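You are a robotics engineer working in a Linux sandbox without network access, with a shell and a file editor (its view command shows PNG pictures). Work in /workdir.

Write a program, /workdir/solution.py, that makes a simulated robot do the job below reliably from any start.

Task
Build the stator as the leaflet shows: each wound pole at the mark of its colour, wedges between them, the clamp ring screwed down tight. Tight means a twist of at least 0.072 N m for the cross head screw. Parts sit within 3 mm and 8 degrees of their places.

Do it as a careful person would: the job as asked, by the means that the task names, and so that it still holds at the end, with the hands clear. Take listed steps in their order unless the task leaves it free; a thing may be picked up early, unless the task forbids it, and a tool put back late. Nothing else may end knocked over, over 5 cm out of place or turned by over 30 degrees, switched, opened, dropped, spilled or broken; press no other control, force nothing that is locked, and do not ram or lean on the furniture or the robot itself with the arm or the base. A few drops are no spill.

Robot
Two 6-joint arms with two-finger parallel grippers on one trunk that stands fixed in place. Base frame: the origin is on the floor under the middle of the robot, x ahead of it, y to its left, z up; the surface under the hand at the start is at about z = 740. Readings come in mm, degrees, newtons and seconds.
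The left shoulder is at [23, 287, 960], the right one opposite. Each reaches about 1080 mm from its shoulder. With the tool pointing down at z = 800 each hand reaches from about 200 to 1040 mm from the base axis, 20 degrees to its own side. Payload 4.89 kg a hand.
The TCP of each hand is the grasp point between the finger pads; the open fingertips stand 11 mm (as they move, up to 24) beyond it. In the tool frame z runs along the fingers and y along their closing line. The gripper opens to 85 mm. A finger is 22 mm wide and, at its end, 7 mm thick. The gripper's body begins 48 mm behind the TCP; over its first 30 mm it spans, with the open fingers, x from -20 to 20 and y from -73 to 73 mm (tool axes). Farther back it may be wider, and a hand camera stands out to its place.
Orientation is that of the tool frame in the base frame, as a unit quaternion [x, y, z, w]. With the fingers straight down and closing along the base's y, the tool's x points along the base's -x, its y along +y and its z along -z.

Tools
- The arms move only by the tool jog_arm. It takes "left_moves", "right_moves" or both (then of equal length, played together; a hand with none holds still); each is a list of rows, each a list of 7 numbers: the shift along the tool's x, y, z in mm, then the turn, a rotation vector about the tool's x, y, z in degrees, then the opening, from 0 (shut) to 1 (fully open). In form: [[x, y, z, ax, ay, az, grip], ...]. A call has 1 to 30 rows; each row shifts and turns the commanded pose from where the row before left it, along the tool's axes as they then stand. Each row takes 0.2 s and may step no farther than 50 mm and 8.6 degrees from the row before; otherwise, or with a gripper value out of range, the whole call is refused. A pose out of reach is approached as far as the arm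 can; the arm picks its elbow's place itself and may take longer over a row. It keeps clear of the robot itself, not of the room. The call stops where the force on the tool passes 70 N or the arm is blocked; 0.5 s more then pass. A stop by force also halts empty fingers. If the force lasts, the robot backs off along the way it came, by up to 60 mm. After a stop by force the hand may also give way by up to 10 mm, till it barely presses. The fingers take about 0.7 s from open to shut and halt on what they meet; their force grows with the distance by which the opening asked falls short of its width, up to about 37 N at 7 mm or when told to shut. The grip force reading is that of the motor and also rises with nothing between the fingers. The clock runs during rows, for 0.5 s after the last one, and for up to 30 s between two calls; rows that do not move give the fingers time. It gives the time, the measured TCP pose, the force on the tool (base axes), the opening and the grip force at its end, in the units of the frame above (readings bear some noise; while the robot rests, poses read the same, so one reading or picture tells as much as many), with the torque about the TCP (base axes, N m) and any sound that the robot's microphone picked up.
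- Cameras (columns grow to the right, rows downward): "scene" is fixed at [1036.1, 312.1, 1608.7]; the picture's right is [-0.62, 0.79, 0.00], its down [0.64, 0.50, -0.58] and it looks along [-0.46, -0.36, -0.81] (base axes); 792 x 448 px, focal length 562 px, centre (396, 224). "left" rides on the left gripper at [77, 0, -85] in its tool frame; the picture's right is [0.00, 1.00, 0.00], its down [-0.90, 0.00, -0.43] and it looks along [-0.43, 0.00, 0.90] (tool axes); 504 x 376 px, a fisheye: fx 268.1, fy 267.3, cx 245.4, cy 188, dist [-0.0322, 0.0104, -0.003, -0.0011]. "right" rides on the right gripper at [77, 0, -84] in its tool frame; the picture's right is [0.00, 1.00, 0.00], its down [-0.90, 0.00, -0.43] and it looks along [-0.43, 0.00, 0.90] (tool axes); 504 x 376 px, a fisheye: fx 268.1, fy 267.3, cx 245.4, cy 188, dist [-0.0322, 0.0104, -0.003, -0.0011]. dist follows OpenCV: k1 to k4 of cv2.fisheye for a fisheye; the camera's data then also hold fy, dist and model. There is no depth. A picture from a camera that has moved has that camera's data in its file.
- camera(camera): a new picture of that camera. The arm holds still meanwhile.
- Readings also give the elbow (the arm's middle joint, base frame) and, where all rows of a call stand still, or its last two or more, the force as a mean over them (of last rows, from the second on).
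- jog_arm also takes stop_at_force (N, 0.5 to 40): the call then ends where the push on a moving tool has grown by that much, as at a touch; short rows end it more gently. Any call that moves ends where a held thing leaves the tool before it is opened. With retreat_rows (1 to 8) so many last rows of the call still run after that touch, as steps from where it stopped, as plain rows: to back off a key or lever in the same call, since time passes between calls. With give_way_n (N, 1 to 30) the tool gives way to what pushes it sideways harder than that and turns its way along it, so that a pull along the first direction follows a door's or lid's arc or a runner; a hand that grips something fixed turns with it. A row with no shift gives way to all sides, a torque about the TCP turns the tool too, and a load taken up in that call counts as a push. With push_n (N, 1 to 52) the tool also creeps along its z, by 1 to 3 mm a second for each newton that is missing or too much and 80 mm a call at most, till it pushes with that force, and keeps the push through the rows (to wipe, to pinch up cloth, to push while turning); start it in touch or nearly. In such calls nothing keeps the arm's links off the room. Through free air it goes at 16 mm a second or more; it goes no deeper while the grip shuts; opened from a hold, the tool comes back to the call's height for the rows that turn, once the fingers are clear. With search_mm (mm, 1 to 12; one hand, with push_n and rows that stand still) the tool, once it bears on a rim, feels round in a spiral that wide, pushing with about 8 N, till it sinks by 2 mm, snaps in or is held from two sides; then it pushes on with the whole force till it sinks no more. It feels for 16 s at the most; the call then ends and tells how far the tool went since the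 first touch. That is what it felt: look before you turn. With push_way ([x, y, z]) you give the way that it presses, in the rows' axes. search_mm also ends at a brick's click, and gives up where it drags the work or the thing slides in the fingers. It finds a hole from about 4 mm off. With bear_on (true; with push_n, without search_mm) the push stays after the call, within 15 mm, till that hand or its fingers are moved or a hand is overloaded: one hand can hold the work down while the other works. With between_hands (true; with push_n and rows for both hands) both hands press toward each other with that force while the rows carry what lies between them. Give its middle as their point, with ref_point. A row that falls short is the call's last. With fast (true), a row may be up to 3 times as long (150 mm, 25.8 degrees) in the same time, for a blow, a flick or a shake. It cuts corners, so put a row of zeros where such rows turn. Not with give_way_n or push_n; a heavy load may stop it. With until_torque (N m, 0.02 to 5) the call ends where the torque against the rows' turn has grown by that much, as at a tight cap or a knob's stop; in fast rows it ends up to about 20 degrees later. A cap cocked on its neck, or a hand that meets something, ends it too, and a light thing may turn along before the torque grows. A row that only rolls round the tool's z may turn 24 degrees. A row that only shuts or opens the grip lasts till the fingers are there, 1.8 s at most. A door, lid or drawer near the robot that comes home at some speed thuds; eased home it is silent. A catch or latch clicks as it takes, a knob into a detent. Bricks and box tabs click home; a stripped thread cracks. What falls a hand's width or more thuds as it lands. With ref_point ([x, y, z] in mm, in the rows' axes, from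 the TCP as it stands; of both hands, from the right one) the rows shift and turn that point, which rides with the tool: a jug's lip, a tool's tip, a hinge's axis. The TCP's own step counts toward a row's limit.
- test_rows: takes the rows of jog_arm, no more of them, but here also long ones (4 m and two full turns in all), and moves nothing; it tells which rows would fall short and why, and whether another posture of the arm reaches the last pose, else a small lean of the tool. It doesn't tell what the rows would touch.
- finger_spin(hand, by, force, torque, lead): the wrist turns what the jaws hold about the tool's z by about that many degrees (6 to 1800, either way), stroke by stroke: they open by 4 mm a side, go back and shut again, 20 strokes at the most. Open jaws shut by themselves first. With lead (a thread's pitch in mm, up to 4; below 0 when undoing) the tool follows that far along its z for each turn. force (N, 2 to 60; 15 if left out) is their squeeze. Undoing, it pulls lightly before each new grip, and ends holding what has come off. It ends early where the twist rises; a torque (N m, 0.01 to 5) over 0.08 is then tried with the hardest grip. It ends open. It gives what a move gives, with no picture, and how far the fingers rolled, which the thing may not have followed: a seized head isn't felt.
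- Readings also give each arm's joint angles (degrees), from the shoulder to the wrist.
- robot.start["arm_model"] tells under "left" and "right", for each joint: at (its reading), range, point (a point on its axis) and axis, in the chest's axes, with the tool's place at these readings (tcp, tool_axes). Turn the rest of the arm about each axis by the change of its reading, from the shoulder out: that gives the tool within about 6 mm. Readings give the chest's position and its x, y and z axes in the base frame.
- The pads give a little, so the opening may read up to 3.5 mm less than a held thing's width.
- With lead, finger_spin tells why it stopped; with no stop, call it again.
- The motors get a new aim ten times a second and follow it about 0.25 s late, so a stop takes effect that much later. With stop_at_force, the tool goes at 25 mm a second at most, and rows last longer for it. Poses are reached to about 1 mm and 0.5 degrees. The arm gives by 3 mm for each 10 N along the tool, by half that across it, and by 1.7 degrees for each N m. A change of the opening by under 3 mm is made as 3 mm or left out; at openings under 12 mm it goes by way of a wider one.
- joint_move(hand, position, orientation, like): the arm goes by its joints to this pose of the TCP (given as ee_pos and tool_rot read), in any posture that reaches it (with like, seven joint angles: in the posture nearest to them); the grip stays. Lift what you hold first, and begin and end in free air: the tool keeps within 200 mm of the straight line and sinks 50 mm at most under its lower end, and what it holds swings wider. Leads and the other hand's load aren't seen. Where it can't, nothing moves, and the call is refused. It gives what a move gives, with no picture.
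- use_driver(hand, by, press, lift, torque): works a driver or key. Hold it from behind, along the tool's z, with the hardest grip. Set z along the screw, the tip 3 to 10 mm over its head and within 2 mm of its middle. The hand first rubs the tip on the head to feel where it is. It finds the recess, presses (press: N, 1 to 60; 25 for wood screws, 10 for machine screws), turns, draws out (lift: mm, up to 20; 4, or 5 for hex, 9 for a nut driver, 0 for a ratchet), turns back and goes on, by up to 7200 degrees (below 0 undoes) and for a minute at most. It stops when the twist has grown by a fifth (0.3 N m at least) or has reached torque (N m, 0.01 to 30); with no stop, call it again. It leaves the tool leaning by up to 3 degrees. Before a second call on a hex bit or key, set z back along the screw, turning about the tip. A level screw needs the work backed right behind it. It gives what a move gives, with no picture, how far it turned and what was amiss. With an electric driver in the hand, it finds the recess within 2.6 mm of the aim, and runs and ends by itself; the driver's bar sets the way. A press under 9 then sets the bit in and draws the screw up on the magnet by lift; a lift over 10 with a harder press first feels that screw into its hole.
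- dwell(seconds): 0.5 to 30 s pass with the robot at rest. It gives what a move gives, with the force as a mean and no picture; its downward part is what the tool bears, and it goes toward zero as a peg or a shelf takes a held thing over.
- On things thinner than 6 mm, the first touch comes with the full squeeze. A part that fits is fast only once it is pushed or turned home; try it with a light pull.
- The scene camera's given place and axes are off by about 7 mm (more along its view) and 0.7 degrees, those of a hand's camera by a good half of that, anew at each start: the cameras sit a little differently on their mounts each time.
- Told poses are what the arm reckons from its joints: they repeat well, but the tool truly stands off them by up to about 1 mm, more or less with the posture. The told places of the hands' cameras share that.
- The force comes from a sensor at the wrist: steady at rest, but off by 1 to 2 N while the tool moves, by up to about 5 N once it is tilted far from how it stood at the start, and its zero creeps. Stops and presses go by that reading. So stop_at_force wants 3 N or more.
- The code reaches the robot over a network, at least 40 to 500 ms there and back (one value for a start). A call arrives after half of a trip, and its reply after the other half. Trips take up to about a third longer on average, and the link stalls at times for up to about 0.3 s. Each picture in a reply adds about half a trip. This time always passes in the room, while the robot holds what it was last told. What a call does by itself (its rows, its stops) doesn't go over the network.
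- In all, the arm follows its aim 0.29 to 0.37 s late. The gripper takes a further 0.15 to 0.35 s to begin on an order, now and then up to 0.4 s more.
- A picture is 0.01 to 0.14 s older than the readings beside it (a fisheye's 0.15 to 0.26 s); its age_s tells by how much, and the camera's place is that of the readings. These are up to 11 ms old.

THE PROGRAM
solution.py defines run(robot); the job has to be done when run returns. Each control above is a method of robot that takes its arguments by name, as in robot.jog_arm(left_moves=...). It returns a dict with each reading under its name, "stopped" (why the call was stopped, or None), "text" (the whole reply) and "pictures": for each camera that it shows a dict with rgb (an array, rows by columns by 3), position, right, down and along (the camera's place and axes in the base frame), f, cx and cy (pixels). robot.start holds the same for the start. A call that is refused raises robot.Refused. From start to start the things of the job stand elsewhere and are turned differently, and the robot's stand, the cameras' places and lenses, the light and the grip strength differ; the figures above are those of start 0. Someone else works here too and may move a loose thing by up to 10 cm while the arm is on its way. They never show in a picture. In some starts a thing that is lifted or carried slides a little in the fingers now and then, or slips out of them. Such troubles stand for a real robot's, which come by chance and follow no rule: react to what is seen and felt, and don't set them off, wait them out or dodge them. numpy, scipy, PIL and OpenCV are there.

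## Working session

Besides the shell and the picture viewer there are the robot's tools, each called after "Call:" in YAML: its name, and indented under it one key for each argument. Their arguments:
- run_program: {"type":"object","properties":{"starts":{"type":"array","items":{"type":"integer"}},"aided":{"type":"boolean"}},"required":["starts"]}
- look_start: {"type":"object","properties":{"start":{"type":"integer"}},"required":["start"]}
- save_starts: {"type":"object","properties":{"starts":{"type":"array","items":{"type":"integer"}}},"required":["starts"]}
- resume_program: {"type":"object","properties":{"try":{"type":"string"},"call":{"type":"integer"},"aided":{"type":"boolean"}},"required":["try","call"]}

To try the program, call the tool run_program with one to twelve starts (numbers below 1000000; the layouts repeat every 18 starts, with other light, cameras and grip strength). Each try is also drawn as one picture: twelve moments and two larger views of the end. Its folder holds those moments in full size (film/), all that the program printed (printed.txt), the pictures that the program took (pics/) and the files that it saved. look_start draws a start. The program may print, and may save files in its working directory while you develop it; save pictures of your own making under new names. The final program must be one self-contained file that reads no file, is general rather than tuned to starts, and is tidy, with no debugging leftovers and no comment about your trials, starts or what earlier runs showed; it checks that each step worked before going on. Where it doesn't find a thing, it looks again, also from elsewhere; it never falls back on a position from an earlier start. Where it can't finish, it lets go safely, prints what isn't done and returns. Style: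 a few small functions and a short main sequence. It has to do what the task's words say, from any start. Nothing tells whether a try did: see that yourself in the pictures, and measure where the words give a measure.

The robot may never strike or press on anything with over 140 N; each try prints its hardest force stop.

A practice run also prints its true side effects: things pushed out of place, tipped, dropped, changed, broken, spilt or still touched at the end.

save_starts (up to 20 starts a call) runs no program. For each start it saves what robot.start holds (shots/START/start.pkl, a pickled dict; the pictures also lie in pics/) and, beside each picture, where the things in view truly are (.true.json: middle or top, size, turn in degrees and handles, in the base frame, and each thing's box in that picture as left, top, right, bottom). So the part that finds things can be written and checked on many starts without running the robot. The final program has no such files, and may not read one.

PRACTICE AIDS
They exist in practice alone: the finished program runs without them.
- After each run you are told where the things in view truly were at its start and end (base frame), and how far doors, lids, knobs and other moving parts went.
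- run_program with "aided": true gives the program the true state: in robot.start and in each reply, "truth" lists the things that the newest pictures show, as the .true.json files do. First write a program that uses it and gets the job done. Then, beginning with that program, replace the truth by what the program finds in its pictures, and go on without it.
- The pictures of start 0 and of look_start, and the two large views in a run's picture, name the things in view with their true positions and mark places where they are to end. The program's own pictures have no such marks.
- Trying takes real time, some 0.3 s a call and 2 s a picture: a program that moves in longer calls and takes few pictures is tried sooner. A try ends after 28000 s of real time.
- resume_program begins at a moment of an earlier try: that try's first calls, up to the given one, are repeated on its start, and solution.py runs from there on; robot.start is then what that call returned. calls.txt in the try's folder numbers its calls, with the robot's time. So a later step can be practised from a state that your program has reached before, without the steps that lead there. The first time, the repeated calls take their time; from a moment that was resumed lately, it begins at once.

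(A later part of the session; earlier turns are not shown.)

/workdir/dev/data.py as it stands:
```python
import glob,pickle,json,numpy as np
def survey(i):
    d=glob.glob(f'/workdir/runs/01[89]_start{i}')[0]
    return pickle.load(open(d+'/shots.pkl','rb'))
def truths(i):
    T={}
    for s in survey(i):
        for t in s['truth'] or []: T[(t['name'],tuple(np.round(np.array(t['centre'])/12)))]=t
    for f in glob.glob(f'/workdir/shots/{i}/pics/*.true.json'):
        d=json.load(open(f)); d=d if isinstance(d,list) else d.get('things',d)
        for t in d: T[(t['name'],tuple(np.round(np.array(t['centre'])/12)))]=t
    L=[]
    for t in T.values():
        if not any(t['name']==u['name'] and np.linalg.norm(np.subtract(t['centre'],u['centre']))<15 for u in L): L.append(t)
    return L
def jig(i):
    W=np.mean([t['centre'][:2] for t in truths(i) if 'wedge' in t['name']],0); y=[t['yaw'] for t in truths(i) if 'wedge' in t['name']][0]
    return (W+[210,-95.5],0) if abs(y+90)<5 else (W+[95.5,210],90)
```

```bash
cd /workdir; cat dev/src/60_* dev/src/70_*
```

```text
# ------------------------------------------------------------------ the bench

def best_views(shape, T, views, count=2):
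    """The nearest views that show most of a thing."""
    points = apply(T, shape.edges[::4, :3])
    shown = [(view.shows(points).mean(), view) for view in views]
    most = max(share for share, _ in shown)
    views = [view for share, view in shown if share >= 0.75 * most]
    return sorted(views, key=lambda view: norm(place(view.camera) - place(T)))[:count]


def locate(guess, views, span):
    """The pose and rating of a thing near a guess; on the table, where it does not plainly stand, it may lie."""
    kind, spot = guess.kind, np.r_[guess.middle[:2], TABLE]
    shape = FALLEN_SCREW if kind is SCREW and guess.fell else kind.shape
    T, score = fit(shape, pose(spot) if guess.lies else guess.pose, views, (span, span, 0, 0, 0, kind.turn))
    fits, span = [(T, score - 0.08 * guess.lies)], min(20, shape.edges[:, 2].max() * 0.6)
    for rest in kind.rests if guess.fell or score < 0.42 and not kind.stands else ():
        T, score = fit(shape, moved(rest, spot), views, (span, span, 0, 0, 0, 180))
        fits.append((T, score - 0.08))
    return max(fits, key=lambda result: result[1])


class Bench:
    """The arms, and what is known of the things before them."""

    def __init__(self, robot):
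        self.arms = [Arm(robot, "left"), Arm(robot, "right")]
        self.jig, self.driver, self.stand, self.chart = None, None, None, None
        self.fixed, self.loose, self.holders = [], [], []
        self.blanks = []  # places that were tried, and where nothing should be left
        self.surveys, self.tight = 0, 0  # how often the table was looked over, and how many screws are tight

    def relief(self, but=None):
        """What stands in a hand's way; the holders are low, and count only for a thing that lies."""
        holders = self.holders if but and but.lies else []
        return Relief([thing for thing in self.fixed + self.loose + holders if thing is not but])

    def park(self, arm):
        goal = moved(pointing(0), (350, -400 * arm.side, 1150))
        if norm(place(arm.pose) - place(goal)) > 20:
            arm.travel(goal, self.relief())

    def call(self, arm):
        """Gets the other arm out of this one's way."""
        for other in self.arms:
            if other is not arm and gap(place(other.pose), other.base) > 320:
                self.park(other)

    def survey(self):
        """Pictures of the whole table from above, each time from somewhat other places."""
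        views, (dx, dy) = [], ((0, 0), (-50, 70), (20, -70))[self.surveys % 3]
        self.surveys += 1
        for arm in self.arms:
            if self.jig is not None:
                self.call(arm)
            arm.fingers(0)
            for x, tilt in ((850, 15), (700, 0), (480, 0)):
                goal = moved(pointing(0, tilt), (x + dx, -(170 + dy) * arm.side, 1080))
                if arm.reaches(goal):
                    arm.travel(goal, self.relief())
                    views.append(arm.look())
            arm.gains = white_balance([view for view in views if view.arm is arm])
            self.park(arm)
        return views

    def sightings(self, kind, chart, astray=False):
        """The things of a kind that a chart shows round the jig, the likeliest first."""
        searches, found, things = [(kind.signs, kind.stands, 0)], [], []
        if astray and kind.strays:
            searches.append((kind.strays, 0, 0.1))
        for signs, height, doubt in searches:
            for point, strength in chart.peaks(signs, kind.count + 3, 16 if kind is SCREW else 26, self.jig):
                thing = Thing(kind, pose(point + height * UP))
                thing.pose, score = locate(thing, best_views(kind.shape, thing.pose, chart.views), 10)
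                blanks = sum(gap(thing.middle, blank) < 15 for blank in self.blanks)
                if score > kind.faint:
                    found.append((doubt + 0.1 * blanks + gap(point, place(self.jig)) / 4000 - score - 0.15 * strength, thing))
        for _, thing in sorted(found, key=lambda entry: entry[0]):
            if all(gap(thing.middle, other.middle) > 15 for other in things):
                things.append(thing)
        return things

    def take_stock(self, views, astray=None):
        """Finds all that is not yet built in; things of the kind that is astray are also sought where they fell."""
        self.chart, self.loose = Chart(views), []
        for kind in PARTS:
            missing = kind.count - sum(thing.kind is kind for thing in self.fixed)
            self.loose += self.sightings(kind, self.chart, kind is astray)[:missing] if missing else []
        for driver in self.sightings(DRIVER, self.chart, DRIVER is astray)[:1]:
            self.driver.pose = driver.pose

    def find_fixtures(self, views):
        """Finds the jig, the driver and the leaflet, which stands behind the jig; tells whether it did."""
        chart = Chart(views)
        fits = [fit(JIG.shape, pose(point), best_views(JIG.shape, pose(point), views, 1), (20, 20, 0, 0, 0, 180))
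                for point, _ in chart.peaks(JIG.signs, 2, 80)]
        jig, score = max(fits, key=lambda result: result[1], default=(None, 0))
        if score < JIG.sure:
            return False
        self.jig = calibrate(views, jig)
        drivers = self.sightings(DRIVER, chart)
        if not drivers:
            return False
        leaflet = self.jig @ pose((0, -220, 0))
        near = best_views(LEAFLET.shape, leaflet, views, 3)
        for spans, grain in (((150, 150, 0, 0, 0, 20), 5), ((20, 20, 0, 0, 0, 4), 1)):
            leaflet = fit(LEAFLET.shape, leaflet, near, spans, grain=grain)[0]
        self.driver, self.stand = drivers[0], Thing(STAND, pose(np.r_[place(drivers[0].pose)[:2], TABLE]))
        self.fixed = [Thing(JIG, self.jig), Thing(LEAFLET, leaflet), self.driver, self.stand]
        return True

    def views_round(self, arm, centre):
        """Pictures of a point with the hand turned three ways."""
        self.call(arm)
        relief, outward, views = self.relief(), np.degrees(np.arctan2(*(centre - arm.base)[1::-1])), []
        for roll in (-110, 0, 110):
            goals = [pose(centre, outward, -tilt) @ pointing(roll + more) @ pose((-35, 0, -120))
                     for tilt in (0, 10, 20, 30) for more in (0, 25, -25)]
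            goals = [T for T in goals if arm.reaches(T, 5) and arm.clearance(T, relief, 0) > 30]
            if goals:
                arm.travel(goals[0], relief)
                views.append(arm.look())
        return views

    def explore(self):
        views = self.survey()
        while not self.find_fixtures(views):
            if self.surveys == 3:
                raise Failure("the jig or the driver was not found")
            views = self.survey()
        for arm in self.arms:
            views += self.views_round(arm, apply(self.jig, RIM * UP))
        self.jig = self.fixed[0].pose = calibrate(views, self.jig)
        self.take_stock(views)
        self.holders = [Thing(HOLDERS[thing.kind], moved(self.jig, (place(thing.pose) - place(self.jig)) * (1, 1, 0)))
                        for thing in self.loose if thing.kind in HOLDERS]


def calibrate(views, jig):
    """Works out how the cameras sit on the hands from their views of the jig; gives the jig's pose."""
    arms = sorted({view.arm for view in views}, key=lambda arm: arm.name)
    marks = JIG.shape.edges[::6, :3]
    for spans in ((12, 12, 12, 0, 0, 0), (3, 3, 3, 0, 0, 2)):
        sights = []
        for view in views:
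            shown = view.shows(apply(jig, marks))
            T, score = fit(JIG.shape, jig, [view], spans) if shown.mean() > 0.7 else (None, 0)
            if score > JIG.sure:
                sights.append((view, marks[shown], view.pixels(marks[shown], T)))

        def errors(x):
            for arm, mount in zip(arms, x[3:].reshape(-1, 6)):
                arm.mount = nudges(mount)
            T = nudged(jig, (x[0], x[1], 0, 0, 0, x[2]))
            misses = [(view.pixels(points, T) - pixels).ravel() / 3 for view, points, pixels in sights]
            return np.concatenate(misses + [x[3:] / np.tile([4, 4, 6, 0.4, 0.4, 0.4], len(arms))])

        x = least_squares(errors, np.zeros(3 + 6 * len(arms)), loss="soft_l1").x
        errors(x)
        jig = nudged(jig, (x[0], x[1], 0, 0, 0, x[2]))
    return jig


Plan = namedtuple("Plan", "arm grasp goal")


def plans(bench, thing, goals, descent, relief):
    """The ways to take a thing to one of the goals with one grasp, the best first."""
    kind, options = thing.kind, []
    takes = thing.pose @ [grasp.before for grasp in kind.grasps]
    puts = np.array(goals)[None] @ np.array([grasp.after for grasp in kind.grasps])[:, None]
    for arm in bench.arms:
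        fits = arm.reaches(takes, 3) & arm.reaches(moved(takes, 25 * UP), 3)
        fits = fits[:, None] & arm.reaches(puts, 3) & arm.reaches(moved(puts, descent.entry * UP), 3)
        now, take, put = (arm.posture(T)[0] for T in (arm.pose, takes, puts))
        turning = abs(take[:, 5] - now[5])[:, None] + abs(put[..., 5] - take[:, None, 5])
        costs = np.array([grasp.cost for grasp in kind.grasps])[:, None] + turning / 40 + (
            put[..., 1] + take[:, None, 1]) / 100 + 3 * (now[2] > 1100)
        options += [(costs[g, s], Plan(arm, kind.grasps[g], goals[s])) for g, s in zip(*np.nonzero(fits))]
    blocked = set()
    for _, plan in sorted(options, key=lambda option: option[0]):
        put, key = moved(plan.goal @ plan.grasp.after, descent.drop * UP), (plan.arm, id(plan.grasp))
        if key in blocked or not can_take(plan, thing, relief):
            blocked.add(key)
        elif plan.arm.clearance(put, relief, plan.grasp.width + kind.slack) > -0.5:
            yield plan


def can_take(plan, thing, relief):
    way = [backed(thing.pose @ plan.grasp.before, distance) for distance in (0, 25, 50)]
    opening = plan.grasp.width + thing.kind.play
    return all(plan.arm.reaches(T, -1) and plan.arm.clearance(T, relief, opening) > 0.5 for T in way)


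def free_spots(bench, thing, rest):
    """Bare places on the table between the jig and the things round it, the nearest to the robot first."""
    others = np.vstack([apply(t.pose, t.kind.shape.points) for t in bench.fixed + bench.loose + bench.holders if t is not thing])
    room = norm(apply(rest, thing.kind.shape.points)[:, :2], axis=1).max() + 25
    spots = [apply(bench.jig, polar(radius, a)) for radius in range(140, 300, 30) for a in range(0, 360, 15)]
    spots = [spot for spot in spots if gap(others, spot).min() > room and bench.chart.is_bare(spot, room - 5)]
    return sorted(spots, key=lambda spot: min(gap(spot, arm.base) for arm in bench.arms))


def turns(spot, rest=np.eye(4)):
    return [pose(np.r_[spot[:2], TABLE], yaw) @ rest for yaw in range(0, 360, 30)]


def detour(bench, thing, relief, suits, rest=np.eye(4)):
    """A plan that sets the thing down on the table, in a pose that suits what is to follow."""
    for spot in free_spots(bench, thing, rest)[:20]:
        stops = [T for T in turns(spot, rest) if suits(Thing(thing.kind, T))]
        for plan in plans(bench, thing, stops, SET_DOWN, relief) if stops else ():
            return plan
    return None


def choose_plan(bench, thing, seats):
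    """A plan that takes the thing to a seat, or else stands it or turns it on the table so that one will."""
    relief = bench.relief(but=thing)

    def to_seat(thing, most):
        plan = next(plans(bench, thing, seats, thing.kind.descent, relief), None)
        return plan if plan and plan.grasp.cost <= most else None

    def to_stand(thing):
        return next(plans(bench, thing, turns(place(thing.pose)), SET_DOWN, relief), None)

    plan = to_seat(thing, 32) or detour(bench, thing, relief, lambda stop: to_seat(stop, 20)) or to_seat(thing, np.inf)
    if plan is None and thing.lies:
        rest = moved(thing.pose, -np.r_[thing.middle[:2], TABLE])
        return detour(bench, thing, relief, to_stand, rest)
    return plan


def next_move(bench, kind, seats):
    """A part of this kind that a hand can take, or else a neighbour in its way, and how to plan for it."""
    wanted = [thing for thing in bench.loose if thing.kind is kind]
    if not wanted:
        raise Failure(f"a {kind.name} was not found")
    for thing in wanted:
        if choose_plan(bench, thing, seats):
            return thing, lambda: choose_plan(bench, thing, seats)
    spot = wanted[0].middle
    for thing in sorted(bench.loose, key=lambda other: gap(place(other.pose), spot)):
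        def aside():
            return detour(bench, thing, bench.relief(but=thing), lambda stop: gap(place(stop.pose), spot) > 130)

        if thing.kind not in (kind, WEDGE, SCREW) and gap(place(thing.pose), spot) < 120 and aside():
            return thing, aside
    raise Failure(f"no hand can take the {kind.name} where it is needed")


# ------------------------------------------------------------------ putting parts in

def approach(bench, thing, choose):
    """Brings a hand before the thing and finds its exact pose; gives the plan chosen from there."""
    kind, viewer, views = thing.kind, None, []
    for _ in range(4):
        plan = choose()
        if plan is None:
            raise Failure(f"no hand can take the {kind.name} where it is needed")
        arm, before = plan.arm, backed(thing.pose @ plan.grasp.before, 50)
        way = step_between(arm.pose, before)
        if arm is viewer and norm(way[:3]) < 20 and norm(way[3:]) < 20:
            return plan
        bench.call(arm)
        if thing.fell and not views:
            views = bench.views_round(arm, thing.middle)
        arm.fingers(plan.grasp.width + kind.play)
        arm.travel(before, bench.relief())
        viewer = arm
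        T, score = locate(thing, views + [arm.look()], 15)
        if score < kind.sure:
            bench.blanks.append(thing.middle)
            raise Failure(f"the {kind.name} is not where it was")
        thing.pose = T
    return plan


def take(thing, plan):
    """Grips the thing and lifts it clear of where it stood."""
    arm, grasp, goal = plan.arm, plan.grasp, thing.pose @ plan.grasp.before
    arm.fingers(grasp.width + thing.kind.play)
    arm.line(backed(goal, 25))
    if not arm.line(goal, 3, stop_at_force=5):
        arm.settle(goal)
        if apply(goal, hand_points(round(grasp.width)))[:, 2].min() < TABLE + 2.5:
            arm.lower(4, 1)
        arm.fingers(0)
        if max(grasp.width - 5, 0.7 * grasp.width) < arm.width < grasp.width + 3:
            arm.thing, arm.held = thing, nudges(step_between(arm.pose, goal) * (1, 0, 1, 0, 1, 0)) @ inv(grasp.after)
            thing.pose = goal @ inv(grasp.after)
            arm.line(moved(arm.pose, (80 if thing.kind is DRIVER else 25) * UP), 10)
            return
    arm.fingers(grasp.width + thing.kind.play)
    if thing.fell and not thing.lies:  # it may stand on its head, and can be turned only once it lies
        arm.line(arm.pose @ pose((0, 25, 0)), 5, stop_at_force=5)
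    arm.line(backed(arm.pose, 50))
    raise Failure(f"the fingers did not get round the {thing.kind.name}")


def see_held(arm):
    """Looks how the thing sits in the fingers; gives the view."""
    view, expected, kind = arm.look(), arm.pose @ arm.held, arm.thing.kind
    closing = np.degrees(np.arctan2(-arm.pose[0, 1], arm.pose[1, 1]))
    pads = pose(apply(arm.pose, (0, 0, finger_length(arm.width) - 6)), closing)
    if kind is DRIVER:
        shape, near, lead = DRIVER_MARKS, (1, 0.5, 1, 3, 1, 0), 0.005
    else:
        shape, near, lead = kind.shape, (1.5, 1.5, 0, 0, 0, 0), 0.04
    T, best = fit(shape, expected, [view], near, pads)
    centred = nudged(expected, step_between(pads, T @ inv(expected) @ pads) * (0, 1, 0, 1, 0, 0), pads)
    for spans in kind.slides:
        slid, score = fit(shape, centred, [view], spans, pads)
        if score > best + lead:
            T, best = slid, score
    arm.held = inv(arm.pose) @ T
    return view


def seeming_shift(bench, view):
    """How far off the jig stands by this hand's reckoning; the ring, once it is on, stands for it."""
    mark = next((thing for thing in bench.fixed if thing.kind is RING), bench.fixed[0])
    T, score = fit(mark.kind.shape, mark.pose, [view], (2.5, 2.5, 0, 0, 0, 0))
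    shift = place(T) - place(mark.pose)
    return shift if score > 0.42 and norm(shift) < 3.5 else np.zeros(3)


def set_in(bench, arm, goal, descent):
    """Lowers the held thing into its place, trying round about where it catches, and lets go."""
    kind = arm.thing.kind
    arm.travel(moved(goal, descent.entry * UP) @ inv(arm.held), bench.relief(but=arm.thing))
    for offset in [0 * UP] * 2 + [polar(radius, a) for radius in (1.5, 3) for a in (0, 180, 120, 300, 240, 60)]:
        view = see_held(arm)
        shift = seeming_shift(bench, view) if gap(place(goal), place(bench.jig)) < 90 else 0
        put = moved(goal, offset + shift) @ inv(arm.held)
        arm.line(moved(put, (descent.bite + 4) * UP))
        arm.settle(moved(put, (descent.bite + 4) * UP))
        arm.lower(descent.bite + 4 - (descent.drop or -3))
        for _ in range(descent.feels):
            if arm.pose[2, 3] - put[2, 3] > descent.caught:
                arm.feel_down()
        if arm.pose[2, 3] - put[2, 3] <= descent.caught:
            arm.thing.pose = goal
            return release(arm)
        arm.line(moved(arm.pose, (put[2, 3] + descent.entry - arm.pose[2, 3]) * UP), 10)
    raise Failure(f"the {kind.name} does not go in")


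def release(arm):
    arm.fingers(arm.width + arm.thing.kind.slack)
    arm.line(moved(arm.pose, 25 * UP))
    arm.line(backed(arm.pose, 25))


def put_back(bench, arm):
    thing = arm.thing
    set_in(bench, arm, thing.pose, DRIVER.descent if thing.kind is DRIVER and not thing.lies else SET_DOWN)


def press_home(arm, thing):
    """Feels for the thing's top with the shut fingers, and presses it down if it stands too high."""
    arm.fingers(0)
    hand = apply(arm.pose, hand_points(0))
    tip = hand[hand[:, 2] < hand[:, 2].min() + 1].mean(0)
    on_top = moved(arm.pose, min(apply(thing.pose, thing.kind.tops) - tip, key=norm))
    arm.line(moved(on_top, 22 * UP))
    for force in (4, 12, 25):
        arm.lower(arm.pose[2, 3] - on_top[2, 3] + 6, force=force)
        height = arm.pose[2, 3] - on_top[2, 3]
        if height < 2.5:
            break
    arm.line(moved(on_top, 30 * UP))
    if abs(height) > 3:
        raise Failure(f"the {thing.kind.name} does not sit in its place")


def bring(bench, seats, kind):
    """Takes a part to one of the seats, which is then struck off, or to a better place on the table."""
    thing, choose = next_move(bench, kind, sum(seats, []))
    plan = approach(bench, thing, choose)
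    bench.blanks.append(thing.middle)
    others = [seat for seat in seats if all(T is not plan.goal for T in seat)]
    take(thing, plan)
    if len(others) == len(seats):
        return set_in(bench, plan.arm, plan.goal, SET_DOWN)
    set_in(bench, plan.arm, plan.goal, kind.descent)
    press_home(plan.arm, thing)
    seats[:] = others
    bench.loose.remove(thing)
    bench.fixed.append(thing)


def persist(bench, kind, step, done):
    """Repeats a step with things of a kind till all is done; after a failure it looks over the table anew."""
    for _ in range(4 * kind.count + 16):
        try:
            step()
        except Failure as failure:
            print(f"Looking again: {failure}.")
            for arm in bench.arms:
                if arm.thing:
                    put_back(bench, arm)
            bench.take_stock(bench.survey(), kind)
        if done():
            return
    raise Failure("too many tries failed")


def install(bench, kind, seats):
    """Fills all the seats with parts of a kind; each seat is a list of like poses in the jig."""
    seats = [[bench.jig @ T for T in seat] for seat in seats]
    persist(bench, kind, lambda: bring(bench, seats, kind), lambda: not seats)
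```

```bash
cd /workdir; cat dev/src/80_* dev/src/90_*; cat dev/debug.py; cat dev/build.sh; cat dev/sum.sh; cat /tmp/mk.sh; cat /tmp/r1.py
```

```text
# ------------------------------------------------------------------ screwing

HEAD, EAR = 63.0, 53.0  # heights in the jig: a loose screw's head and the ring's ears
FREE_RUN = 1950  # how far a screw turns at least before it comes down on the ring
GRIP = DRIVER.grasps[0].after
Stroke = namedtuple("Stroke", "axis first turn")


@dataclass
class Screw:
    head: np.ndarray
    turned: float = 0.0
    holds: int = 0  # how many strokes in a row it has withstood


def driver_at(tip, axis, heading):
    return moved(axis @ pose(yaw=heading), tip)


def best_stroke(arm, head, relief):
    """The lean, first heading and turn of the longest stroke that the arm can make on a screw."""
    outward = np.degrees(np.arctan2(*(head - arm.base)[1::-1]))
    headings, strokes = np.arange(-200, 201, 5), []
    for lean in (0, 2, 4, 6, 8):
        axis = pose(yaw=outward, pitch=-lean)
        tools = [driver_at(head - 5 * UP, axis, heading) @ GRIP for heading in headings]
        free = [arm.reaches(T, 2) and arm.reaches(moved(T, 20 * UP), -3) and arm.clearance(T, relief, 32) > 5 for T in tools]
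        for turn in (195, 105):
            firsts = [headings[k] for k in range(turn // 5, len(free)) if all(free[k - turn // 5:k + 1])]
            if firsts:
                strokes.append((turn - 20 * lean, Stroke(axis, firsts[len(firsts) // 2], turn)))
    return max(strokes, key=lambda pair: pair[0], default=(0, None))[1]


def driver_plan(bench, heads):
    """The nearest arm that reaches all the screws with the driver, and how it takes the driver."""
    driver, relief = bench.driver, bench.relief(but=bench.driver)
    for arm in sorted(bench.arms, key=lambda arm: gap(arm.base, place(driver.pose))):
        takes = [plan for plan in (Plan(arm, grasp, driver.pose) for grasp in DRIVER.grasps)
                 if can_take(plan, driver, relief) and arm.reaches(moved(driver.pose @ plan.grasp.before, 90 * UP), 3)]
        if takes and all(best_stroke(arm, head, relief) for head in heads):
            return min(takes, key=lambda plan: np.abs(arm.posture(driver.pose @ plan.grasp.before)[0][4:]).sum())
    return None


def tip_of(arm):
    return place(arm.pose @ arm.held)


def set_tip(arm, head, stroke):
    """Lowers the driver onto a screw's head; tells whether it stands on it."""
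    over = head + 3 * UP
    arm.line(driver_at(over, stroke.axis, stroke.first) @ inv(arm.held))
    for _ in range(4):
        if gap(over, tip_of(arm)) > 0.6:
            arm.line(moved(arm.pose, over - tip_of(arm)))
    return arm.lower(tip_of(arm)[2] - TABLE - EAR + 4, 1.0, 3) and tip_of(arm)[2] > TABLE + EAR + 0.5


def turn_screw(arm, head, stroke, careful):
    """One stroke, which also rights the driver in the fingers; tells whether the screw held against it."""
    count, tip = int(np.ceil(stroke.turn / 8.15)), np.r_[head[:2], tip_of(arm)[2]]
    grip = apply(inv(arm.held), (0, 0, 6))
    askew = step_between(arm.held, inv(GRIP))[3:] * (1, 1, 0)
    helds = [arm.held @ pose(grip) @ nudges(np.r_[0, 0, 0, askew * k / count]) @ pose(-grip) for k in range(count + 1)]
    twists, size = [arm.read("torque")[2]], 2 if careful else count
    for first in range(0, count, size):
        tip[2], last = tip_of(arm)[2], min(first + size, count)
        poses = [driver_at(tip, stroke.axis, stroke.first - stroke.turn * k / count) @ inv(helds[k]) for k in range(first + 1, last + 1)]
        stopped = arm.play(poses, push_n=10, push_way=(-arm.held[:3, 2]).tolist(), until_torque=0.5)
        arm.held = helds[last]
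        twists.append(arm.read("torque")[2])
        if stopped or careful and twists[-1] - min(twists[-3:]) > 0.25:
            arm.line(arm.pose @ arm.held @ pose(yaw=8) @ inv(arm.held))
            return True
    return False


def swing_back(arm, head, stroke):
    """Lifts the tip off the screw and turns back to where a stroke begins."""
    arm.line(moved(arm.pose, (head[2] + 16 - tip_of(arm)[2]) * UP))
    axis_x = (inv(stroke.axis) @ arm.pose @ arm.held)[:2, 0]
    behind = (stroke.first - np.degrees(np.arctan2(*axis_x[::-1])) + 60) % 360 - 60
    headings = stroke.first - np.linspace(behind, 0, int(abs(behind) / 8) + 2)[1:]
    arm.play([driver_at(head + 12 * UP, stroke.axis, heading) @ inv(arm.held) for heading in headings])


def sits_well(arm):
    """Whether the driver's handle still lies near the middle of the pads."""
    across, _, height = apply(inv(arm.held), (0, 0, 6))
    return abs(across) < 10 and 160 < height < 186


def drive_screw(bench, arm, screw):
    """Turns a screw, stroke by stroke, till it has twice held against the driver or that needs a new grip."""
    relief, misses = bench.relief(but=arm.thing), 0
    stroke = best_stroke(arm, screw.head, relief)
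    arm.travel(driver_at(screw.head + 16 * UP, stroke.axis, stroke.first) @ inv(arm.held), relief)
    head = screw.head + seeming_shift(bench, see_held(arm))
    while screw.holds < 2 and sits_well(arm):
        if screw.turned > 3 * FREE_RUN or misses > 4:
            raise Failure("a screw does not get tight")
        if set_tip(arm, head, stroke):
            held = turn_screw(arm, head, stroke, screw.holds or screw.turned + stroke.turn > FREE_RUN)
            screw.holds, screw.turned, misses = screw.holds + 1 if held else 0, screw.turned + stroke.turn - 15, 0
        else:
            misses += 1
        swing_back(arm, head, stroke)
        see_held(arm)


def pick_up_driver(bench):
    """Puts the fallen driver into its stand, or turns it on the table so that a hand can."""
    driver, relief = bench.driver, bench.relief(but=bench.driver)
    seats = turns(place(bench.stand.pose), pose(DRIVER.stands * UP))

    def to_stand(thing):
        return next(plans(bench, thing, seats, DRIVER.descent, relief), None)

    plan = approach(bench, driver, lambda: to_stand(driver) or detour(bench, driver, relief, to_stand, DRIVER.rests[0]))
    take(driver, plan)
    driver.pose = plan.goal
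    put_back(bench, plan.arm)


def find_stand(bench, view):
    """Finds the stand by itself, as the driver may lean in it."""
    guess = pose(np.r_[place(bench.driver.pose)[:2], TABLE])
    T, score = fit(STAND.shape, guess, [view], (15, 15, 0, 0, 0, 0))
    if bench.driver.lies or score < STAND.sure:
        raise Failure("the driver is not in its stand")
    bench.stand.pose = T


def use_driver(bench, screws):
    """Takes the driver from its stand, works on the screws while it sits well, and puts it back."""
    driver = bench.driver
    if driver.lies:
        return pick_up_driver(bench)
    plan = approach(bench, driver, lambda: driver_plan(bench, [screw.head for screw in screws]))
    arm = plan.arm
    find_stand(bench, arm.look())
    take(driver, plan)
    driver.pose[:2, 3] = place(bench.stand.pose)[:2]
    see_held(arm)
    if not sits_well(arm):
        raise Failure("the driver sits badly in the fingers")
    while screws and sits_well(arm):
        drive_screw(bench, arm, screws[0])
        if screws[0].holds == 2:
            bench.tight += 1
            screws.pop(0)
    put_back(bench, arm)


def tighten_screws(bench):
    screws = [Screw(apply(bench.jig, polar(LUG_RADIUS, a, HEAD))) for a in LUG_ANGLES]
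    persist(bench, DRIVER, lambda: use_driver(bench, screws), lambda: not screws and not bench.driver.lies)


# ------------------------------------------------------------------ the job

def undone(bench):
    """What is still to be done, in words."""
    missing = [(kind.count - sum(thing.kind is kind for thing in bench.fixed), kind.name) for kind in PARTS]
    jobs = [f"{name} ({count} to put in)" for count, name in missing if count]
    if bench.tight < SCREW.count:
        jobs.append(f"screw ({SCREW.count - bench.tight} to tighten)")
    return ", ".join(jobs) or "putting the driver back"


def retire(bench, arm):
    """Sets down whatever the hand still holds, and draws the arm back."""
    try:
        if arm.thing:
            arm.lower(arm.pose[2, 3] - TABLE)
            release(arm)
        bench.park(arm)
    except Failure as failure:
        print(f"The {arm.name} arm stays where it is: {failure}.")


def run(robot):
    bench = Bench(robot)
    try:
        bench.explore()
        for kind, seats in steps():
            install(bench, kind, seats)
        tighten_screws(bench)
        print("The stator is built and its screws are tight.")
    except Failure as failure:
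        print(f"Stopped, as {failure}. Not done: {undone(bench)}.")
    for arm in bench.arms:
        retire(bench, arm)


# ================================================================== DEBUG
import pickle as _pk, sys as _sys, os as _os, traceback as _tb
_D = dict(shots=0, calls=0, t=0, truth=None)
def _r(x, n=1): return np.round(np.asarray(x, float), n).tolist()
def _who(depth=2):
    f = _sys._getframe(depth); names = []
    while f and len(names) < 2:
        n = f.f_code.co_name
        if not n.startswith(('_', '<')) and n not in ('play', 'line'): names.append(n)
        f = f.f_back
    return '/'.join(names[::-1])
def _log(*a):
    with open('log.txt', 'a') as f: print(f"[{_D['calls']} {_D['t']:.0f}s]", *a, file=f)
def _watch(r, n):
    arm = _D.get('arms', {}).get(n); T = pose(r[n + '_ee_pos']); T[:3, :3] = Rotation.from_quat(r[n + '_tool_rot']).as_matrix()
    if arm is None or arm.thing is None or not r.get('truth') or arm.opening: _D['held'] = None; return
    k = arm.thing.kind; L = [t for t in r['truth'] if k.name.split()[-1] in t['name'] and k.name.split()[0] in t['name']]
    h = _D.get('held'); c = apply(arm.held, (k.shape.points.min(0) + k.shape.points.max(0)) / 2) if h is None else h[0]
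    if not L: return
    t = min(L, key=lambda t: norm(apply(inv(T), t['centre']) - c)); d = apply(inv(T), t['centre']) - c
    if h is None:
        if norm(d) < 25: _D['held'] = (c + d, t['tilt'])
    elif k is not DRIVER and (2.5 < norm(d) < 25 or r[n + '_gripper_width'] < 3):
        _log('SLID', k.name, _who(3), 'tool', _r(d), 'base', _r(T[:3, :3] @ d), 'tilt', h[1], '->', t['tilt'], 'at', t['centre'], 'w', r[n + '_gripper_width']); _D['held'] = (c + d, t['tilt'])
_ainit = Arm.__init__
def _ainit2(s, robot, name): _ainit(s, robot, name); _D.setdefault('arms', {})[name] = s
Arm.__init__ = _ainit2
_see = see_held
def see_held(arm):
    old = arm.held; v = _see(arm); d = step_between(old, arm.held)
    if arm.thing.kind is DRIVER: _log('TIP', _r(place(arm.held)), 'axis', _r(step_between(inv(GRIP), arm.held)[3:5]), 'pad', _r(apply(inv(arm.held), (0, 0, 6))))
    elif abs(d[2]) > 2 or norm(d[3:]) > 2.5: _log('NOTE seen slid', arm.thing.kind.name, _r(d))
    return v
_turn = turn_screw
def turn_screw(arm, head, stroke, careful):
    a = tip_of(arm); r = _turn(arm, head, stroke, careful)
    t = min([t for t in _D['truth'] or [] if 'screw' in t['name']], key=lambda t: gap(t['centre'], head), default=None)
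    _log('STROKE', 'tip', _r(a - head), '->', _r(tip_of(arm) - head), 'held' if r else '', t and gap(t['centre'], head) < 9 and (t['yaw'], t['foot_top_z'], _r(np.array(t['centre'][:2]) - head[:2])))
    return r
class _Robot:
    def __init__(s, robot): s.robot = robot; s.start = robot.start; s.Refused = robot.Refused
    def __getattr__(s, name):
        def call(**kw):
            r = getattr(s.robot, name)(**kw); _D['calls'] += 1; _D['t'] = r.get('time', _D['t'])
            if r.get('truth'): _D['truth'] = r['truth']
            if name != 'camera':
                n = 'left' if 'left_moves' in kw else 'right'; rows = kw.get(n + '_moves', [])
                opts = {k: v for k, v in kw.items() if k in ('push_n', 'search_mm', 'stop_at_force', 'until_torque')}
                extra = {k: v for k, v in r.items() if not k.startswith(('left', 'right', 'chest', 'text', 'time', 'truth', 'pictures', 'stopped', 'arm_model', 'stops so'))}
                with open('moves.pk', 'ab') as f: _pk.dump(dict(who=_who(), name=name, kw=kw, call=_D['calls'], r={k: v for k, v in r.items() if k not in ('pictures', 'arm_model')}), f)
                _watch(r, n)
                _log('  mv', _who(), n[0], len(rows), opts or '', r[n + '_ee_pos'], 'F', r[n + '_contact_force'], 'Mz', r[n + '_torque'][2], 'w', r[n + '_gripper_width'], (r['stopped'] or '')[:110], extra or '')
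            else: _D['pic'] = r['pictures'][kw['camera']]
            return r
        return call
_look = Arm.look
def _look2(self):
    v = _look(self); v.n = _D['shots']; _D['shots'] += 1
    p = dict(_D['pic']); p.update(tag=_who(), hand=self.name, T=self.pose, width=self.width, truth=_D['truth'], mount=self.mount, n=v.n, call=_D['calls'])
    with open('shots.pk', 'ab') as f: _pk.dump(p, f)
    return v
Arm.look = _look2
_fit = fit
def _true_near(T, shape):
    c = apply(T, (shape.points.min(0) + shape.points.max(0)) / 2)
    L = [t for t in _D['truth'] or [] if norm(np.array(t['centre']) - c) < 22]
    t = min(L, key=lambda t: norm(np.array(t['centre']) - c), default=None)
    return '' if t is None else f"| true {t['name'][:9]} d{_r(np.array(t['centre']) - c)} yaw {t['yaw']} tilt {t['tilt']} z {t['foot_top_z']}"
def fit(shape, T, views, spans, pivot=None, grain=1.0):
    R, s = _fit(shape, T, views, spans, pivot, grain); who = _who()
    if 'calibrate' not in who:
        P = pose(place(T)) if pivot is None else pivot
        d = step_between(np.eye(4), inv(P) @ R @ inv(T) @ P); s0 = rating([v.scorer(shape, T) for v in views], T[None])[0]
        name = next((k.name for k in (*PARTS, JIG, DRIVER, LEAFLET, STAND) if k.shape is shape), 'driver' if shape is DRIVER_MARKS else 'fscrew' if shape is FALLEN_SCREW else '')
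        if 'locate' not in who or s > 0.3 or spans[0] < 20: _log('FIT', who, name, 'pic', [v.n for v in views], f'{s0:.2f}->{s:.2f}', 'd', _r(d), 'at', _r(place(R)), round(float(np.degrees(np.arctan2(R[1, 0], R[0, 0])))), _true_near(R, shape) if 'sightings' not in who else '')
        if 'sightings' not in who:
          with open('fits.pk', 'ab') as f: _pk.dump(dict(who=who, name=name, pics=[v.n for v in views], T=T, R=R, s=s, s0=s0, spans=spans, pivot=pivot, edges=shape.edges, spots=shape.spots, boxes=shape.boxes, mount=views[0].arm.mount), f)
    return R, s
_calibrate = calibrate
def calibrate(views, jig):
    jig = _calibrate(views, jig)
    _log('CAL', _r(place(jig)), _r(np.degrees(np.arctan2(jig[1, 0], jig[0, 0])), 2), {a.name: _r(step_between(np.eye(4), a.mount), 2) + _r(a.gains, 2) for a in {v.arm for v in views}})
    return jig
_choose = choose_plan
def choose_plan(bench, thing, seats):
    p = _choose(bench, thing, seats)
    _log('PLAN', thing.kind.name, _r(place(thing.pose), 0), p and (p.arm.name, p.grasp.cost, _r(place(p.goal), 0), _r(p.arm.posture(thing.pose @ p.grasp.before)[0], 0)))
    return p
_finit = Failure.__init__
def _finit2(s, *a): _finit(s, *a); _log('FAILURE', *a)
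Failure.__init__ = _finit2
_KINDS = {k.name: k for k in (*PARTS, JIG, DRIVER, LEAFLET, STAND)}
def _checkpoint(bench, tag):
    st = dict(jig=bench.jig, fixed=[(t.kind.name, t.pose) for t in bench.fixed], loose=[(t.kind.name, t.pose) for t in bench.loose], layers={h: bench.chart.layer(h) for h in (0, 12)},
              arms=[(a.mount, a.opening) for a in bench.arms], gains=[a.gains for a in bench.arms], blanks=bench.blanks, holders=[(t.kind is HOLDERS[WEDGE], t.pose) for t in bench.holders], surveys=bench.surveys, D={k: _D[k] for k in ('calls', 'shots')})
    _pk.dump(st, open(f"state{_D['calls']}.pkl", 'wb')); _log('STATE', tag)
_bring = bring
def bring(bench, seats, kind):
    _checkpoint(bench, kind.name); return _bring(bench, seats, kind)
_press = press_home
def press_home(arm, thing):
    _press(arm, thing); c = thing.kind.shape.middle(thing.pose)
    t = min([t for t in _D['truth'] or [] if thing.kind.name.split()[-1] in t['name']], key=lambda t: norm(t['centre'] - c), default=None)
    _log('SEAT', thing.kind.name, t and norm(t['centre'] - c) < 20 and (_r(t['centre'] - c), t['tilt'], t['foot_top_z']))
_tighten = tighten_screws
def tighten_screws(bench):
    _checkpoint(bench, 'driver')
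    if not _os.path.exists('/workdir/dev/NODRIVER'): return _tighten(bench)
_RESUME = None
if _RESUME:
    def _explore(bench):
        st = _pk.load(open(_RESUME, 'rb')); bench.jig = st['jig']; bench.surveys = st['surveys']; _D.update(st['D'])
        bench.fixed, bench.loose = ([Thing(_KINDS[n], T) for n, T in st[k]] for k in ('fixed', 'loose'))
        bench.driver = [t for t in bench.fixed if t.kind is DRIVER][0]; bench.chart = Chart([]); bench.chart.layers = {12: st['layers'][0], **st['layers']}
        if not any(t.kind is STAND for t in bench.fixed): bench.fixed.append(Thing(STAND, moved(bench.driver.pose, -6 * UP)))
        bench.stand = [t for t in bench.fixed if t.kind is STAND][0]
        for a, (m, o) in zip(bench.arms, st['arms']): a.mount, a.opening = m, o
        for a, g in zip(bench.arms, st.get("gains", [])): a.gains = g
        bench.blanks = st.get("blanks", []); bench.holders = [Thing(HOLDERS[WEDGE if w else SCREW], T) for w, T in st.get("holders", [])]
    Bench.explore = _explore
    _install = install
    def install(bench, kind, seats):
        seats = [s for s in seats if not any(t.kind is kind and norm(place(t.pose) - place(bench.jig @ s[0])) < 5 for t in bench.fixed)]
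        if seats: _install(bench, kind, seats)
_run = run
def run(robot):
    try: _run(_Robot(robot))
    except Exception: _log(_tb.format_exc()); raise
    import resource; _log('END', resource.getrusage(0).ru_maxrss // 1024, 'MB')
#!/bin/bash
# build.sh [final | STATEFILE [EXPERIMENT]]
cd /workdir/dev
cat src/*.py > /workdir/solution.py
if [ "$1" != final ]; then
  if [ -n "$1" ]; then sed "s#^_RESUME = None#_RESUME = '$(realpath /workdir/runs/$1)'#" debug.py >> /workdir/solution.py; else cat debug.py >> /workdir/solution.py; fi
  [ -n "$2" ] && cat "$2" >> /workdir/solution.py
fi
python3 -c "import sys; sys.path.insert(0,'/workdir'); sys.dont_write_bytecode=True; import solution; print('ok')"
#!/bin/bash
for d in /workdir/runs/$1*; do echo "== $(basename $d)"; grep -E 'SLID|FAILURE|END|Traceback|Error|NOTE' $d/log.txt | cut -c1-330; done
mk () 
{ 
    sed "s/SEED/$1/; s/TODO/$2/; s/= SPOTS/= $3/; s/if TIP/if $4/" /tmp/exp3.py > /tmp/exp3b.py
}
import sys; sys.path.insert(0,'/workdir/dev')
from lib import *
S=load('60'); from sol_lib import *
import pickle, runs
def bench_from(path):
    st=pickle.load(open(path,'rb')); K={k.name:k for k in (*PARTS,JIG,DRIVER,LEAFLET,STAND)}
    b=Bench(FakeRobot()); b.jig=st['jig']; b.fixed,b.loose=([Thing(K[n],T) for n,T in st[k]] for k in ('fixed','loose'))
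    b.chart=Chart([]); b.chart.layers=st['layers']; b.driver=[t for t in b.fixed if t.kind is DRIVER][0]; b.stand=[t for t in b.fixed if t.kind is STAND][0]
    return b
if __name__=='__main__':
    b=bench_from('/workdir/runs/036_start1023/state444.pkl')
    M=[m for m in runs.stream('/workdir/runs/036_start1023/moves.pk') if m['call']==454][0]
    arm=b.arms[1]; arm.reading=M['r']
    print([(t.kind.name,place(t.pose).round().tolist(),t.lies) for t in b.loose])
    th=[t for t in b.loose if t.kind is WEDGE and t.lies][0]
    seats=[b.jig@T for k,s in steps() if k is WEDGE for seat in s for T in seat][1:]
    p=choose_plan(b,th,seats); print(p.grasp.cost,p.grasp.width)
    take=th.pose@p.grasp.before; goal=backed(take,50)
    print(arm.posture(take),arm.posture(goal),arm.posture(arm.pose))
    rel=b.relief()
    print(arm.clearance(goal,rel,30),arm.clearance(arm.pose,rel,30))
    try: print([len(l) for l in arm.route(goal,rel)])
    except Failure as f: print(f)
```

```bash
cd /workdir; grep -nE 'FAILURE|SLID|STATE|TIP|END|PLAN' runs/043_start3034/log.txt | tail -60 | cut -c1-220; ls runs/043_start3034 | head -50; cat dev/lib.py; cat dev/runs.py; cat dev/pics.py
```

```text
720:[496 878s] TIP [121.2, -2.5, 132.3] axis [-0.6, 0.9] pad [-0.6, 0.9, 175.1]
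729:[502 894s] TIP [122.8, -2.2, 130.5] axis [-0.7, 1.6] pad [-0.2, 0.6, 174.9]
738:[508 910s] TIP [121.9, -1.6, 131.2] axis [-0.6, 1.0] pad [0.4, 0.3, 174.8]
751:[518 929s] TIP [122.7, -2.9, 130.5] axis [-0.9, 1.1] pad [1.1, 0.7, 174.8]
761:[525 946s] TIP [123.6, -3.1, 130.1] axis [-0.9, 1.5] pad [0.9, 0.8, 175.1]
782:[543 971s] TIP [119.7, -3.1, 133.4] axis [-0.7, -0.5] pad [2.0, 1.1, 174.9]
806:[564 998s] TIP [121.0, -3.2, 132.6] axis [-0.9, 0.0] pad [1.7, 0.8, 175.2]
826:[581 1023s] TIP [122.8, -1.2, 128.6] axis [0.1, 0.9] pad [3.3, 2.3, 173.5]
837:[589 1033s] TIP [123.1, 0.2, 127.5] axis [0.3, 0.6] pad [5.3, 1.7, 172.9]
847:[596 1041s] TIP [122.3, 2.3, 127.7] axis [1.1, 0.4] pad [5.4, 2.0, 172.4]
851:[598 1043s] TIP [121.8, 1.9, 128.2] axis [0.9, 0.2] pad [5.1, 1.8, 172.5]
861:[604 1058s] TIP [124.0, -1.3, 127.1] axis [-0.2, 1.0] pad [4.7, 1.8, 173.2]
871:[611 1075s] TIP [123.2, -1.5, 127.8] axis [-0.1, 0.5] pad [5.2, 2.2, 173.2]
881:[618 1091s] TIP [124.2, -0.8, 127.2] axis [0.1, 0.8] pad [5.4, 2.2, 173.5]
892:[626 1108s] TIP [123.2, -0.8, 128.2] axis [0.1, 0.1] pad [6.2, 2.2, 173.4]
902:[633 1125s] TIP [124.7, -2.2, 127.7] axis [-0.3, 0.6] pad [6.0, 2.4, 174.1]
913:[641 1143s] TIP [124.7, -1.5, 128.3] axis [-0.0, 0.5] pad [5.8, 2.7, 174.5]
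925:[650 1161s] TIP [125.3, -1.9, 128.4] axis [-0.1, 0.6] pad [5.8, 2.7, 175.1]
934:[656 1177s] TIP [125.1, -2.7, 127.8] axis [-0.5, 0.4] pad [6.6, 2.6, 174.4]
943:[662 1193s] TIP [125.1, -1.8, 128.6] axis [-0.3, 0.1] pad [7.2, 2.1, 175.0]
952:[668 1209s] TIP [126.4, -2.2, 128.0] axis [-0.5, 0.6] pad [7.0, 2.0, 175.6]
973:[686 1234s] TIP [125.9, -1.7, 128.8] axis [-0.3, 0.4] pad [6.7, 2.0, 175.7]
993:[703 1258s] TIP [125.5, -1.8, 129.2] axis [-0.3, 0.1] pad [7.1, 2.1, 175.7]
1006:[713 1270s] TIP [125.7, -1.4, 128.9] axis [0.1, 0.3] pad [6.7, 2.9, 175.6]
1018:[722 1280s] TIP [126.4, -1.9, 128.0] axis [-0.3, 0.6] pad [7.2, 2.4, 175.5]
1022:[724 1282s] TIP [126.0, -1.8, 128.5] axis [-0.3, 0.3] pad [7.3, 2.3, 175.6]
1034:[732 1300s] TIP [127.5, -3.0, 127.0] axis [-0.8, 0.8] pad [7.7, 2.2, 175.6]
1044:[739 1316s] TIP [130.4, -4.7, 123.6] axis [-1.6, 2.3] pad [7.3, 1.8, 175.5]
1054:[746 1332s] TIP [128.8, -1.5, 128.8] axis [-0.4, 0.9] pad [7.4, 1.9, 177.8]
1064:[753 1348s] TIP [129.1, -2.2, 128.7] axis [-0.5, 0.8] pad [8.0, 2.1, 177.9]
1074:[760 1365s] TIP [129.4, -3.7, 127.7] axis [-1.1, 0.8] pad [8.7, 2.0, 177.5]
1084:[767 1381s] TIP [131.0, -2.4, 125.8] axis [-0.9, 1.7] pad [8.4, 1.6, 177.3]
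1094:[774 1398s] TIP [130.2, -4.6, 126.8] axis [-1.6, 1.3] pad [8.2, 1.6, 177.4]
1104:[781 1415s] TIP [128.9, -2.9, 128.1] axis [-0.9, 0.6] pad [8.9, 1.9, 177.4]
1116:[790 1433s] TIP [130.3, -4.4, 126.3] axis [-1.4, 1.3] pad [8.6, 1.9, 177.1]
1126:[797 1450s] TIP [128.5, -3.9, 127.7] axis [-1.0, 0.4] pad [9.3, 2.6, 176.8]
1147:[815 1474s] TIP [128.6, -4.0, 127.4] axis [-1.3, 0.4] pad [9.4, 1.8, 176.7]
1170:[835 1501s] TIP [128.7, -2.0, 127.5] axis [-0.5, 0.2] pad [10.2, 2.2, 176.7]
1172:[836 1506s] FAILURE the driver slipped out of the fingers
1188:[851 1532s] FAILURE no hand can take the driver where it is needed
1205:[865 1559s] FAILURE no hand can take the driver where it is needed
1225:[879 1583s] FAILURE no hand can take the driver where it is needed
1242:[893 1610s] FAILURE no hand can take the driver where it is needed
1259:[907 1636s] FAILURE no hand can take the driver where it is needed
1279:[921 1660s] FAILURE no hand can take the driver where it is needed
1295:[935 1686s] FAILURE no hand can take the driver where it is needed
1312:[949 1710s] FAILURE no hand can take the driver where it is needed
1332:[963 1735s] FAILURE no hand can take the driver where it is needed
1349:[977 1763s] FAILURE no hand can take the driver where it is needed
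1367:[991 1788s] FAILURE no hand can take the driver where it is needed
1385:[1005 1811s] FAILURE no hand can take the driver where it is needed
1401:[1019 1836s] FAILURE no hand can take the driver where it is needed
1418:[1033 1864s] FAILURE no hand can take the driver where it is needed
1437:[1047 1886s] FAILURE no hand can take the driver where it is needed
1454:[1061 1911s] FAILURE no hand can take the driver where it is needed
1470:[1075 1936s] FAILURE no hand can take the driver where it is needed
1488:[1089 1961s] FAILURE no hand can take the driver where it is needed
1505:[1103 1987s] FAILURE no hand can take the driver where it is needed
1522:[1117 2013s] FAILURE too many tries failed
1523:[1117 2013s] END 316 MB
calls.txt
film
film.png
fits.pk
log.txt
moves.pk
pics
printed.txt
shots.pk
solution.py
state108.pkl
state131.pkl
state152.pkl
state172.pkl
state197.pkl
state218.pkl
state238.pkl
state266.pkl
state288.pkl
state308.pkl
state329.pkl
state35.pkl
state350.pkl
state375.pkl
state395.pkl
state417.pkl
state437.pkl
state62.pkl
state88.pkl
import glob,sys,types,time
sys.path.insert(0,'/workdir/dev')
from data import survey,truths,jig as truejig
from geo import save,tile
def load(upto='99'):
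    src=''.join(open(f).read() for f in sorted(glob.glob('/workdir/dev/src/*.py')) if f.split('/')[-1][:2]<=upto)
    open('/tmp/sol_lib.py','w').write(src)
    sys.path.insert(0,'/tmp'); import sol_lib; return sol_lib
class FakeArm:
    def __init__(s):
        import numpy as np; s.mount=np.eye(4)
def views(S,shots,arms=None):
    arms=arms or {'left':FakeArm(),'right':FakeArm()}; out=[]
    for p in shots:
        if 'T' not in p:
            import numpy as np
            R=np.array([p['right'],p['down'],p['along']]).T@np.array([[0,1,0],[-.903,0,-.43],[-.43,0,.903]]); T=np.eye(4); T[:3,:3]=R; T[:3,3]=p['position']-R@[77,0,-84.5]; p['T']=T; p['width']=85
        a=arms[p['hand']]; a.pose=p['T']; a.width=p['width']; v=S.View(p,a); v.rgb=p['rgb']; v.p=p; out.append(v)
    return out
def overlay(S,v,shape,T,half=40,sc=4,text=''):
    import numpy as np,cv2
    rate=v.scorer(shape,T); cl={n:c.cell_contents for n,c in zip(rate.__code__.co_freevars,rate.__closure__)}
    c=v.pixels(shape.edges[:,:3].mean(0),T); c=np.round(c)
    M=np.array([[sc,0,-(c[0]-half)*sc],[0,sc,-(c[1]-half)*sc]],float)
    im=cv2.warpAffine(v.rgb,M,(2*half*sc,2*half*sc),flags=cv2.INTER_CUBIC)
    im=np.clip(im*(100/np.median(v.rgb[:200])),0,255).astype(np.uint8)
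    for u in v.pixels(cl['edges'][:,:3],T): cv2.circle(im,tuple(np.round(M@[*u,1]).astype(int).tolist()),1,(0,255,255),-1)
    cv2.putText(im,text,(3,14),0,0.5,(255,255,255)); return im

class FakeRobot:
    def __init__(s):
        s.start={'left_ee_pos':[350,400,1150],'right_ee_pos':[350,-400,1150],'left_tool_rot':[0,1,0,0],'right_tool_rot':[0,1,0,0],'left_gripper_width':0,'right_gripper_width':0}
def setpose(a,T,w=None):
    from scipy.spatial.transform import Rotation
    a.reading=dict(a.reading); a.reading[a.name+'_ee_pos']=T[:3,3].tolist(); a.reading[a.name+'_tool_rot']=Rotation.from_matrix(T[:3,:3]).as_quat().tolist()
    if w is not None: a.reading[a.name+'_gripper_width']=w
def bviews(S,bench,shots):
    out=[]
    for p in shots:
        a=[a for a in bench.arms if a.name==p['hand']][0]; keep=a.reading; setpose(a,p['T'],p['width']); v=S.View(p,a); v.rgb=p['rgb']; v.p=p; out.append(v); a.reading=keep
    return out
def yawof(T):
    import numpy as np; return round(float(np.degrees(np.arctan2(T[1,0],T[0,0]))),1)
import pickle,glob
def stream(path):
    out=[]
    with open(path,'rb') as f:
        while True:
            try: out.append(pickle.load(f))
            except EOFError: return out
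def rundir(n): return sorted(glob.glob(f'/workdir/runs/{n}*'))[0]
def shots(n): return {p['n']:p for p in stream(rundir(n)+'/shots.pk')}
def fits(n): return stream(rundir(n)+'/fits.pk')
def view(S,p,mount=None):
    import lib
    a=lib.FakeArm(); a.mount=p['mount'] if mount is None else mount; a.name=p['hand']
    return lib.views(S,[p],{p['hand']:a})[0]
import sys; sys.path.insert(0,'/workdir/dev')
import runs, numpy as np
from PIL import Image
# pics.py RUN scale cols n...
S=runs.shots(sys.argv[1]); sc=float(sys.argv[2]); cols=int(sys.argv[3])
ims=[Image.fromarray(S[int(n)]['rgb']) for n in sys.argv[4:]]
ims=[i.resize((int(i.width*sc),int(i.height*sc)),Image.LANCZOS) for i in ims]
w,h=ims[0].size; W=Image.new('RGB',(w*cols,h*((len(ims)+cols-1)//cols)))
for n,i in enumerate(ims): W.paste(i,((n%cols)*w,(n//cols)*h))
W.save('/tmp/m.png')
```

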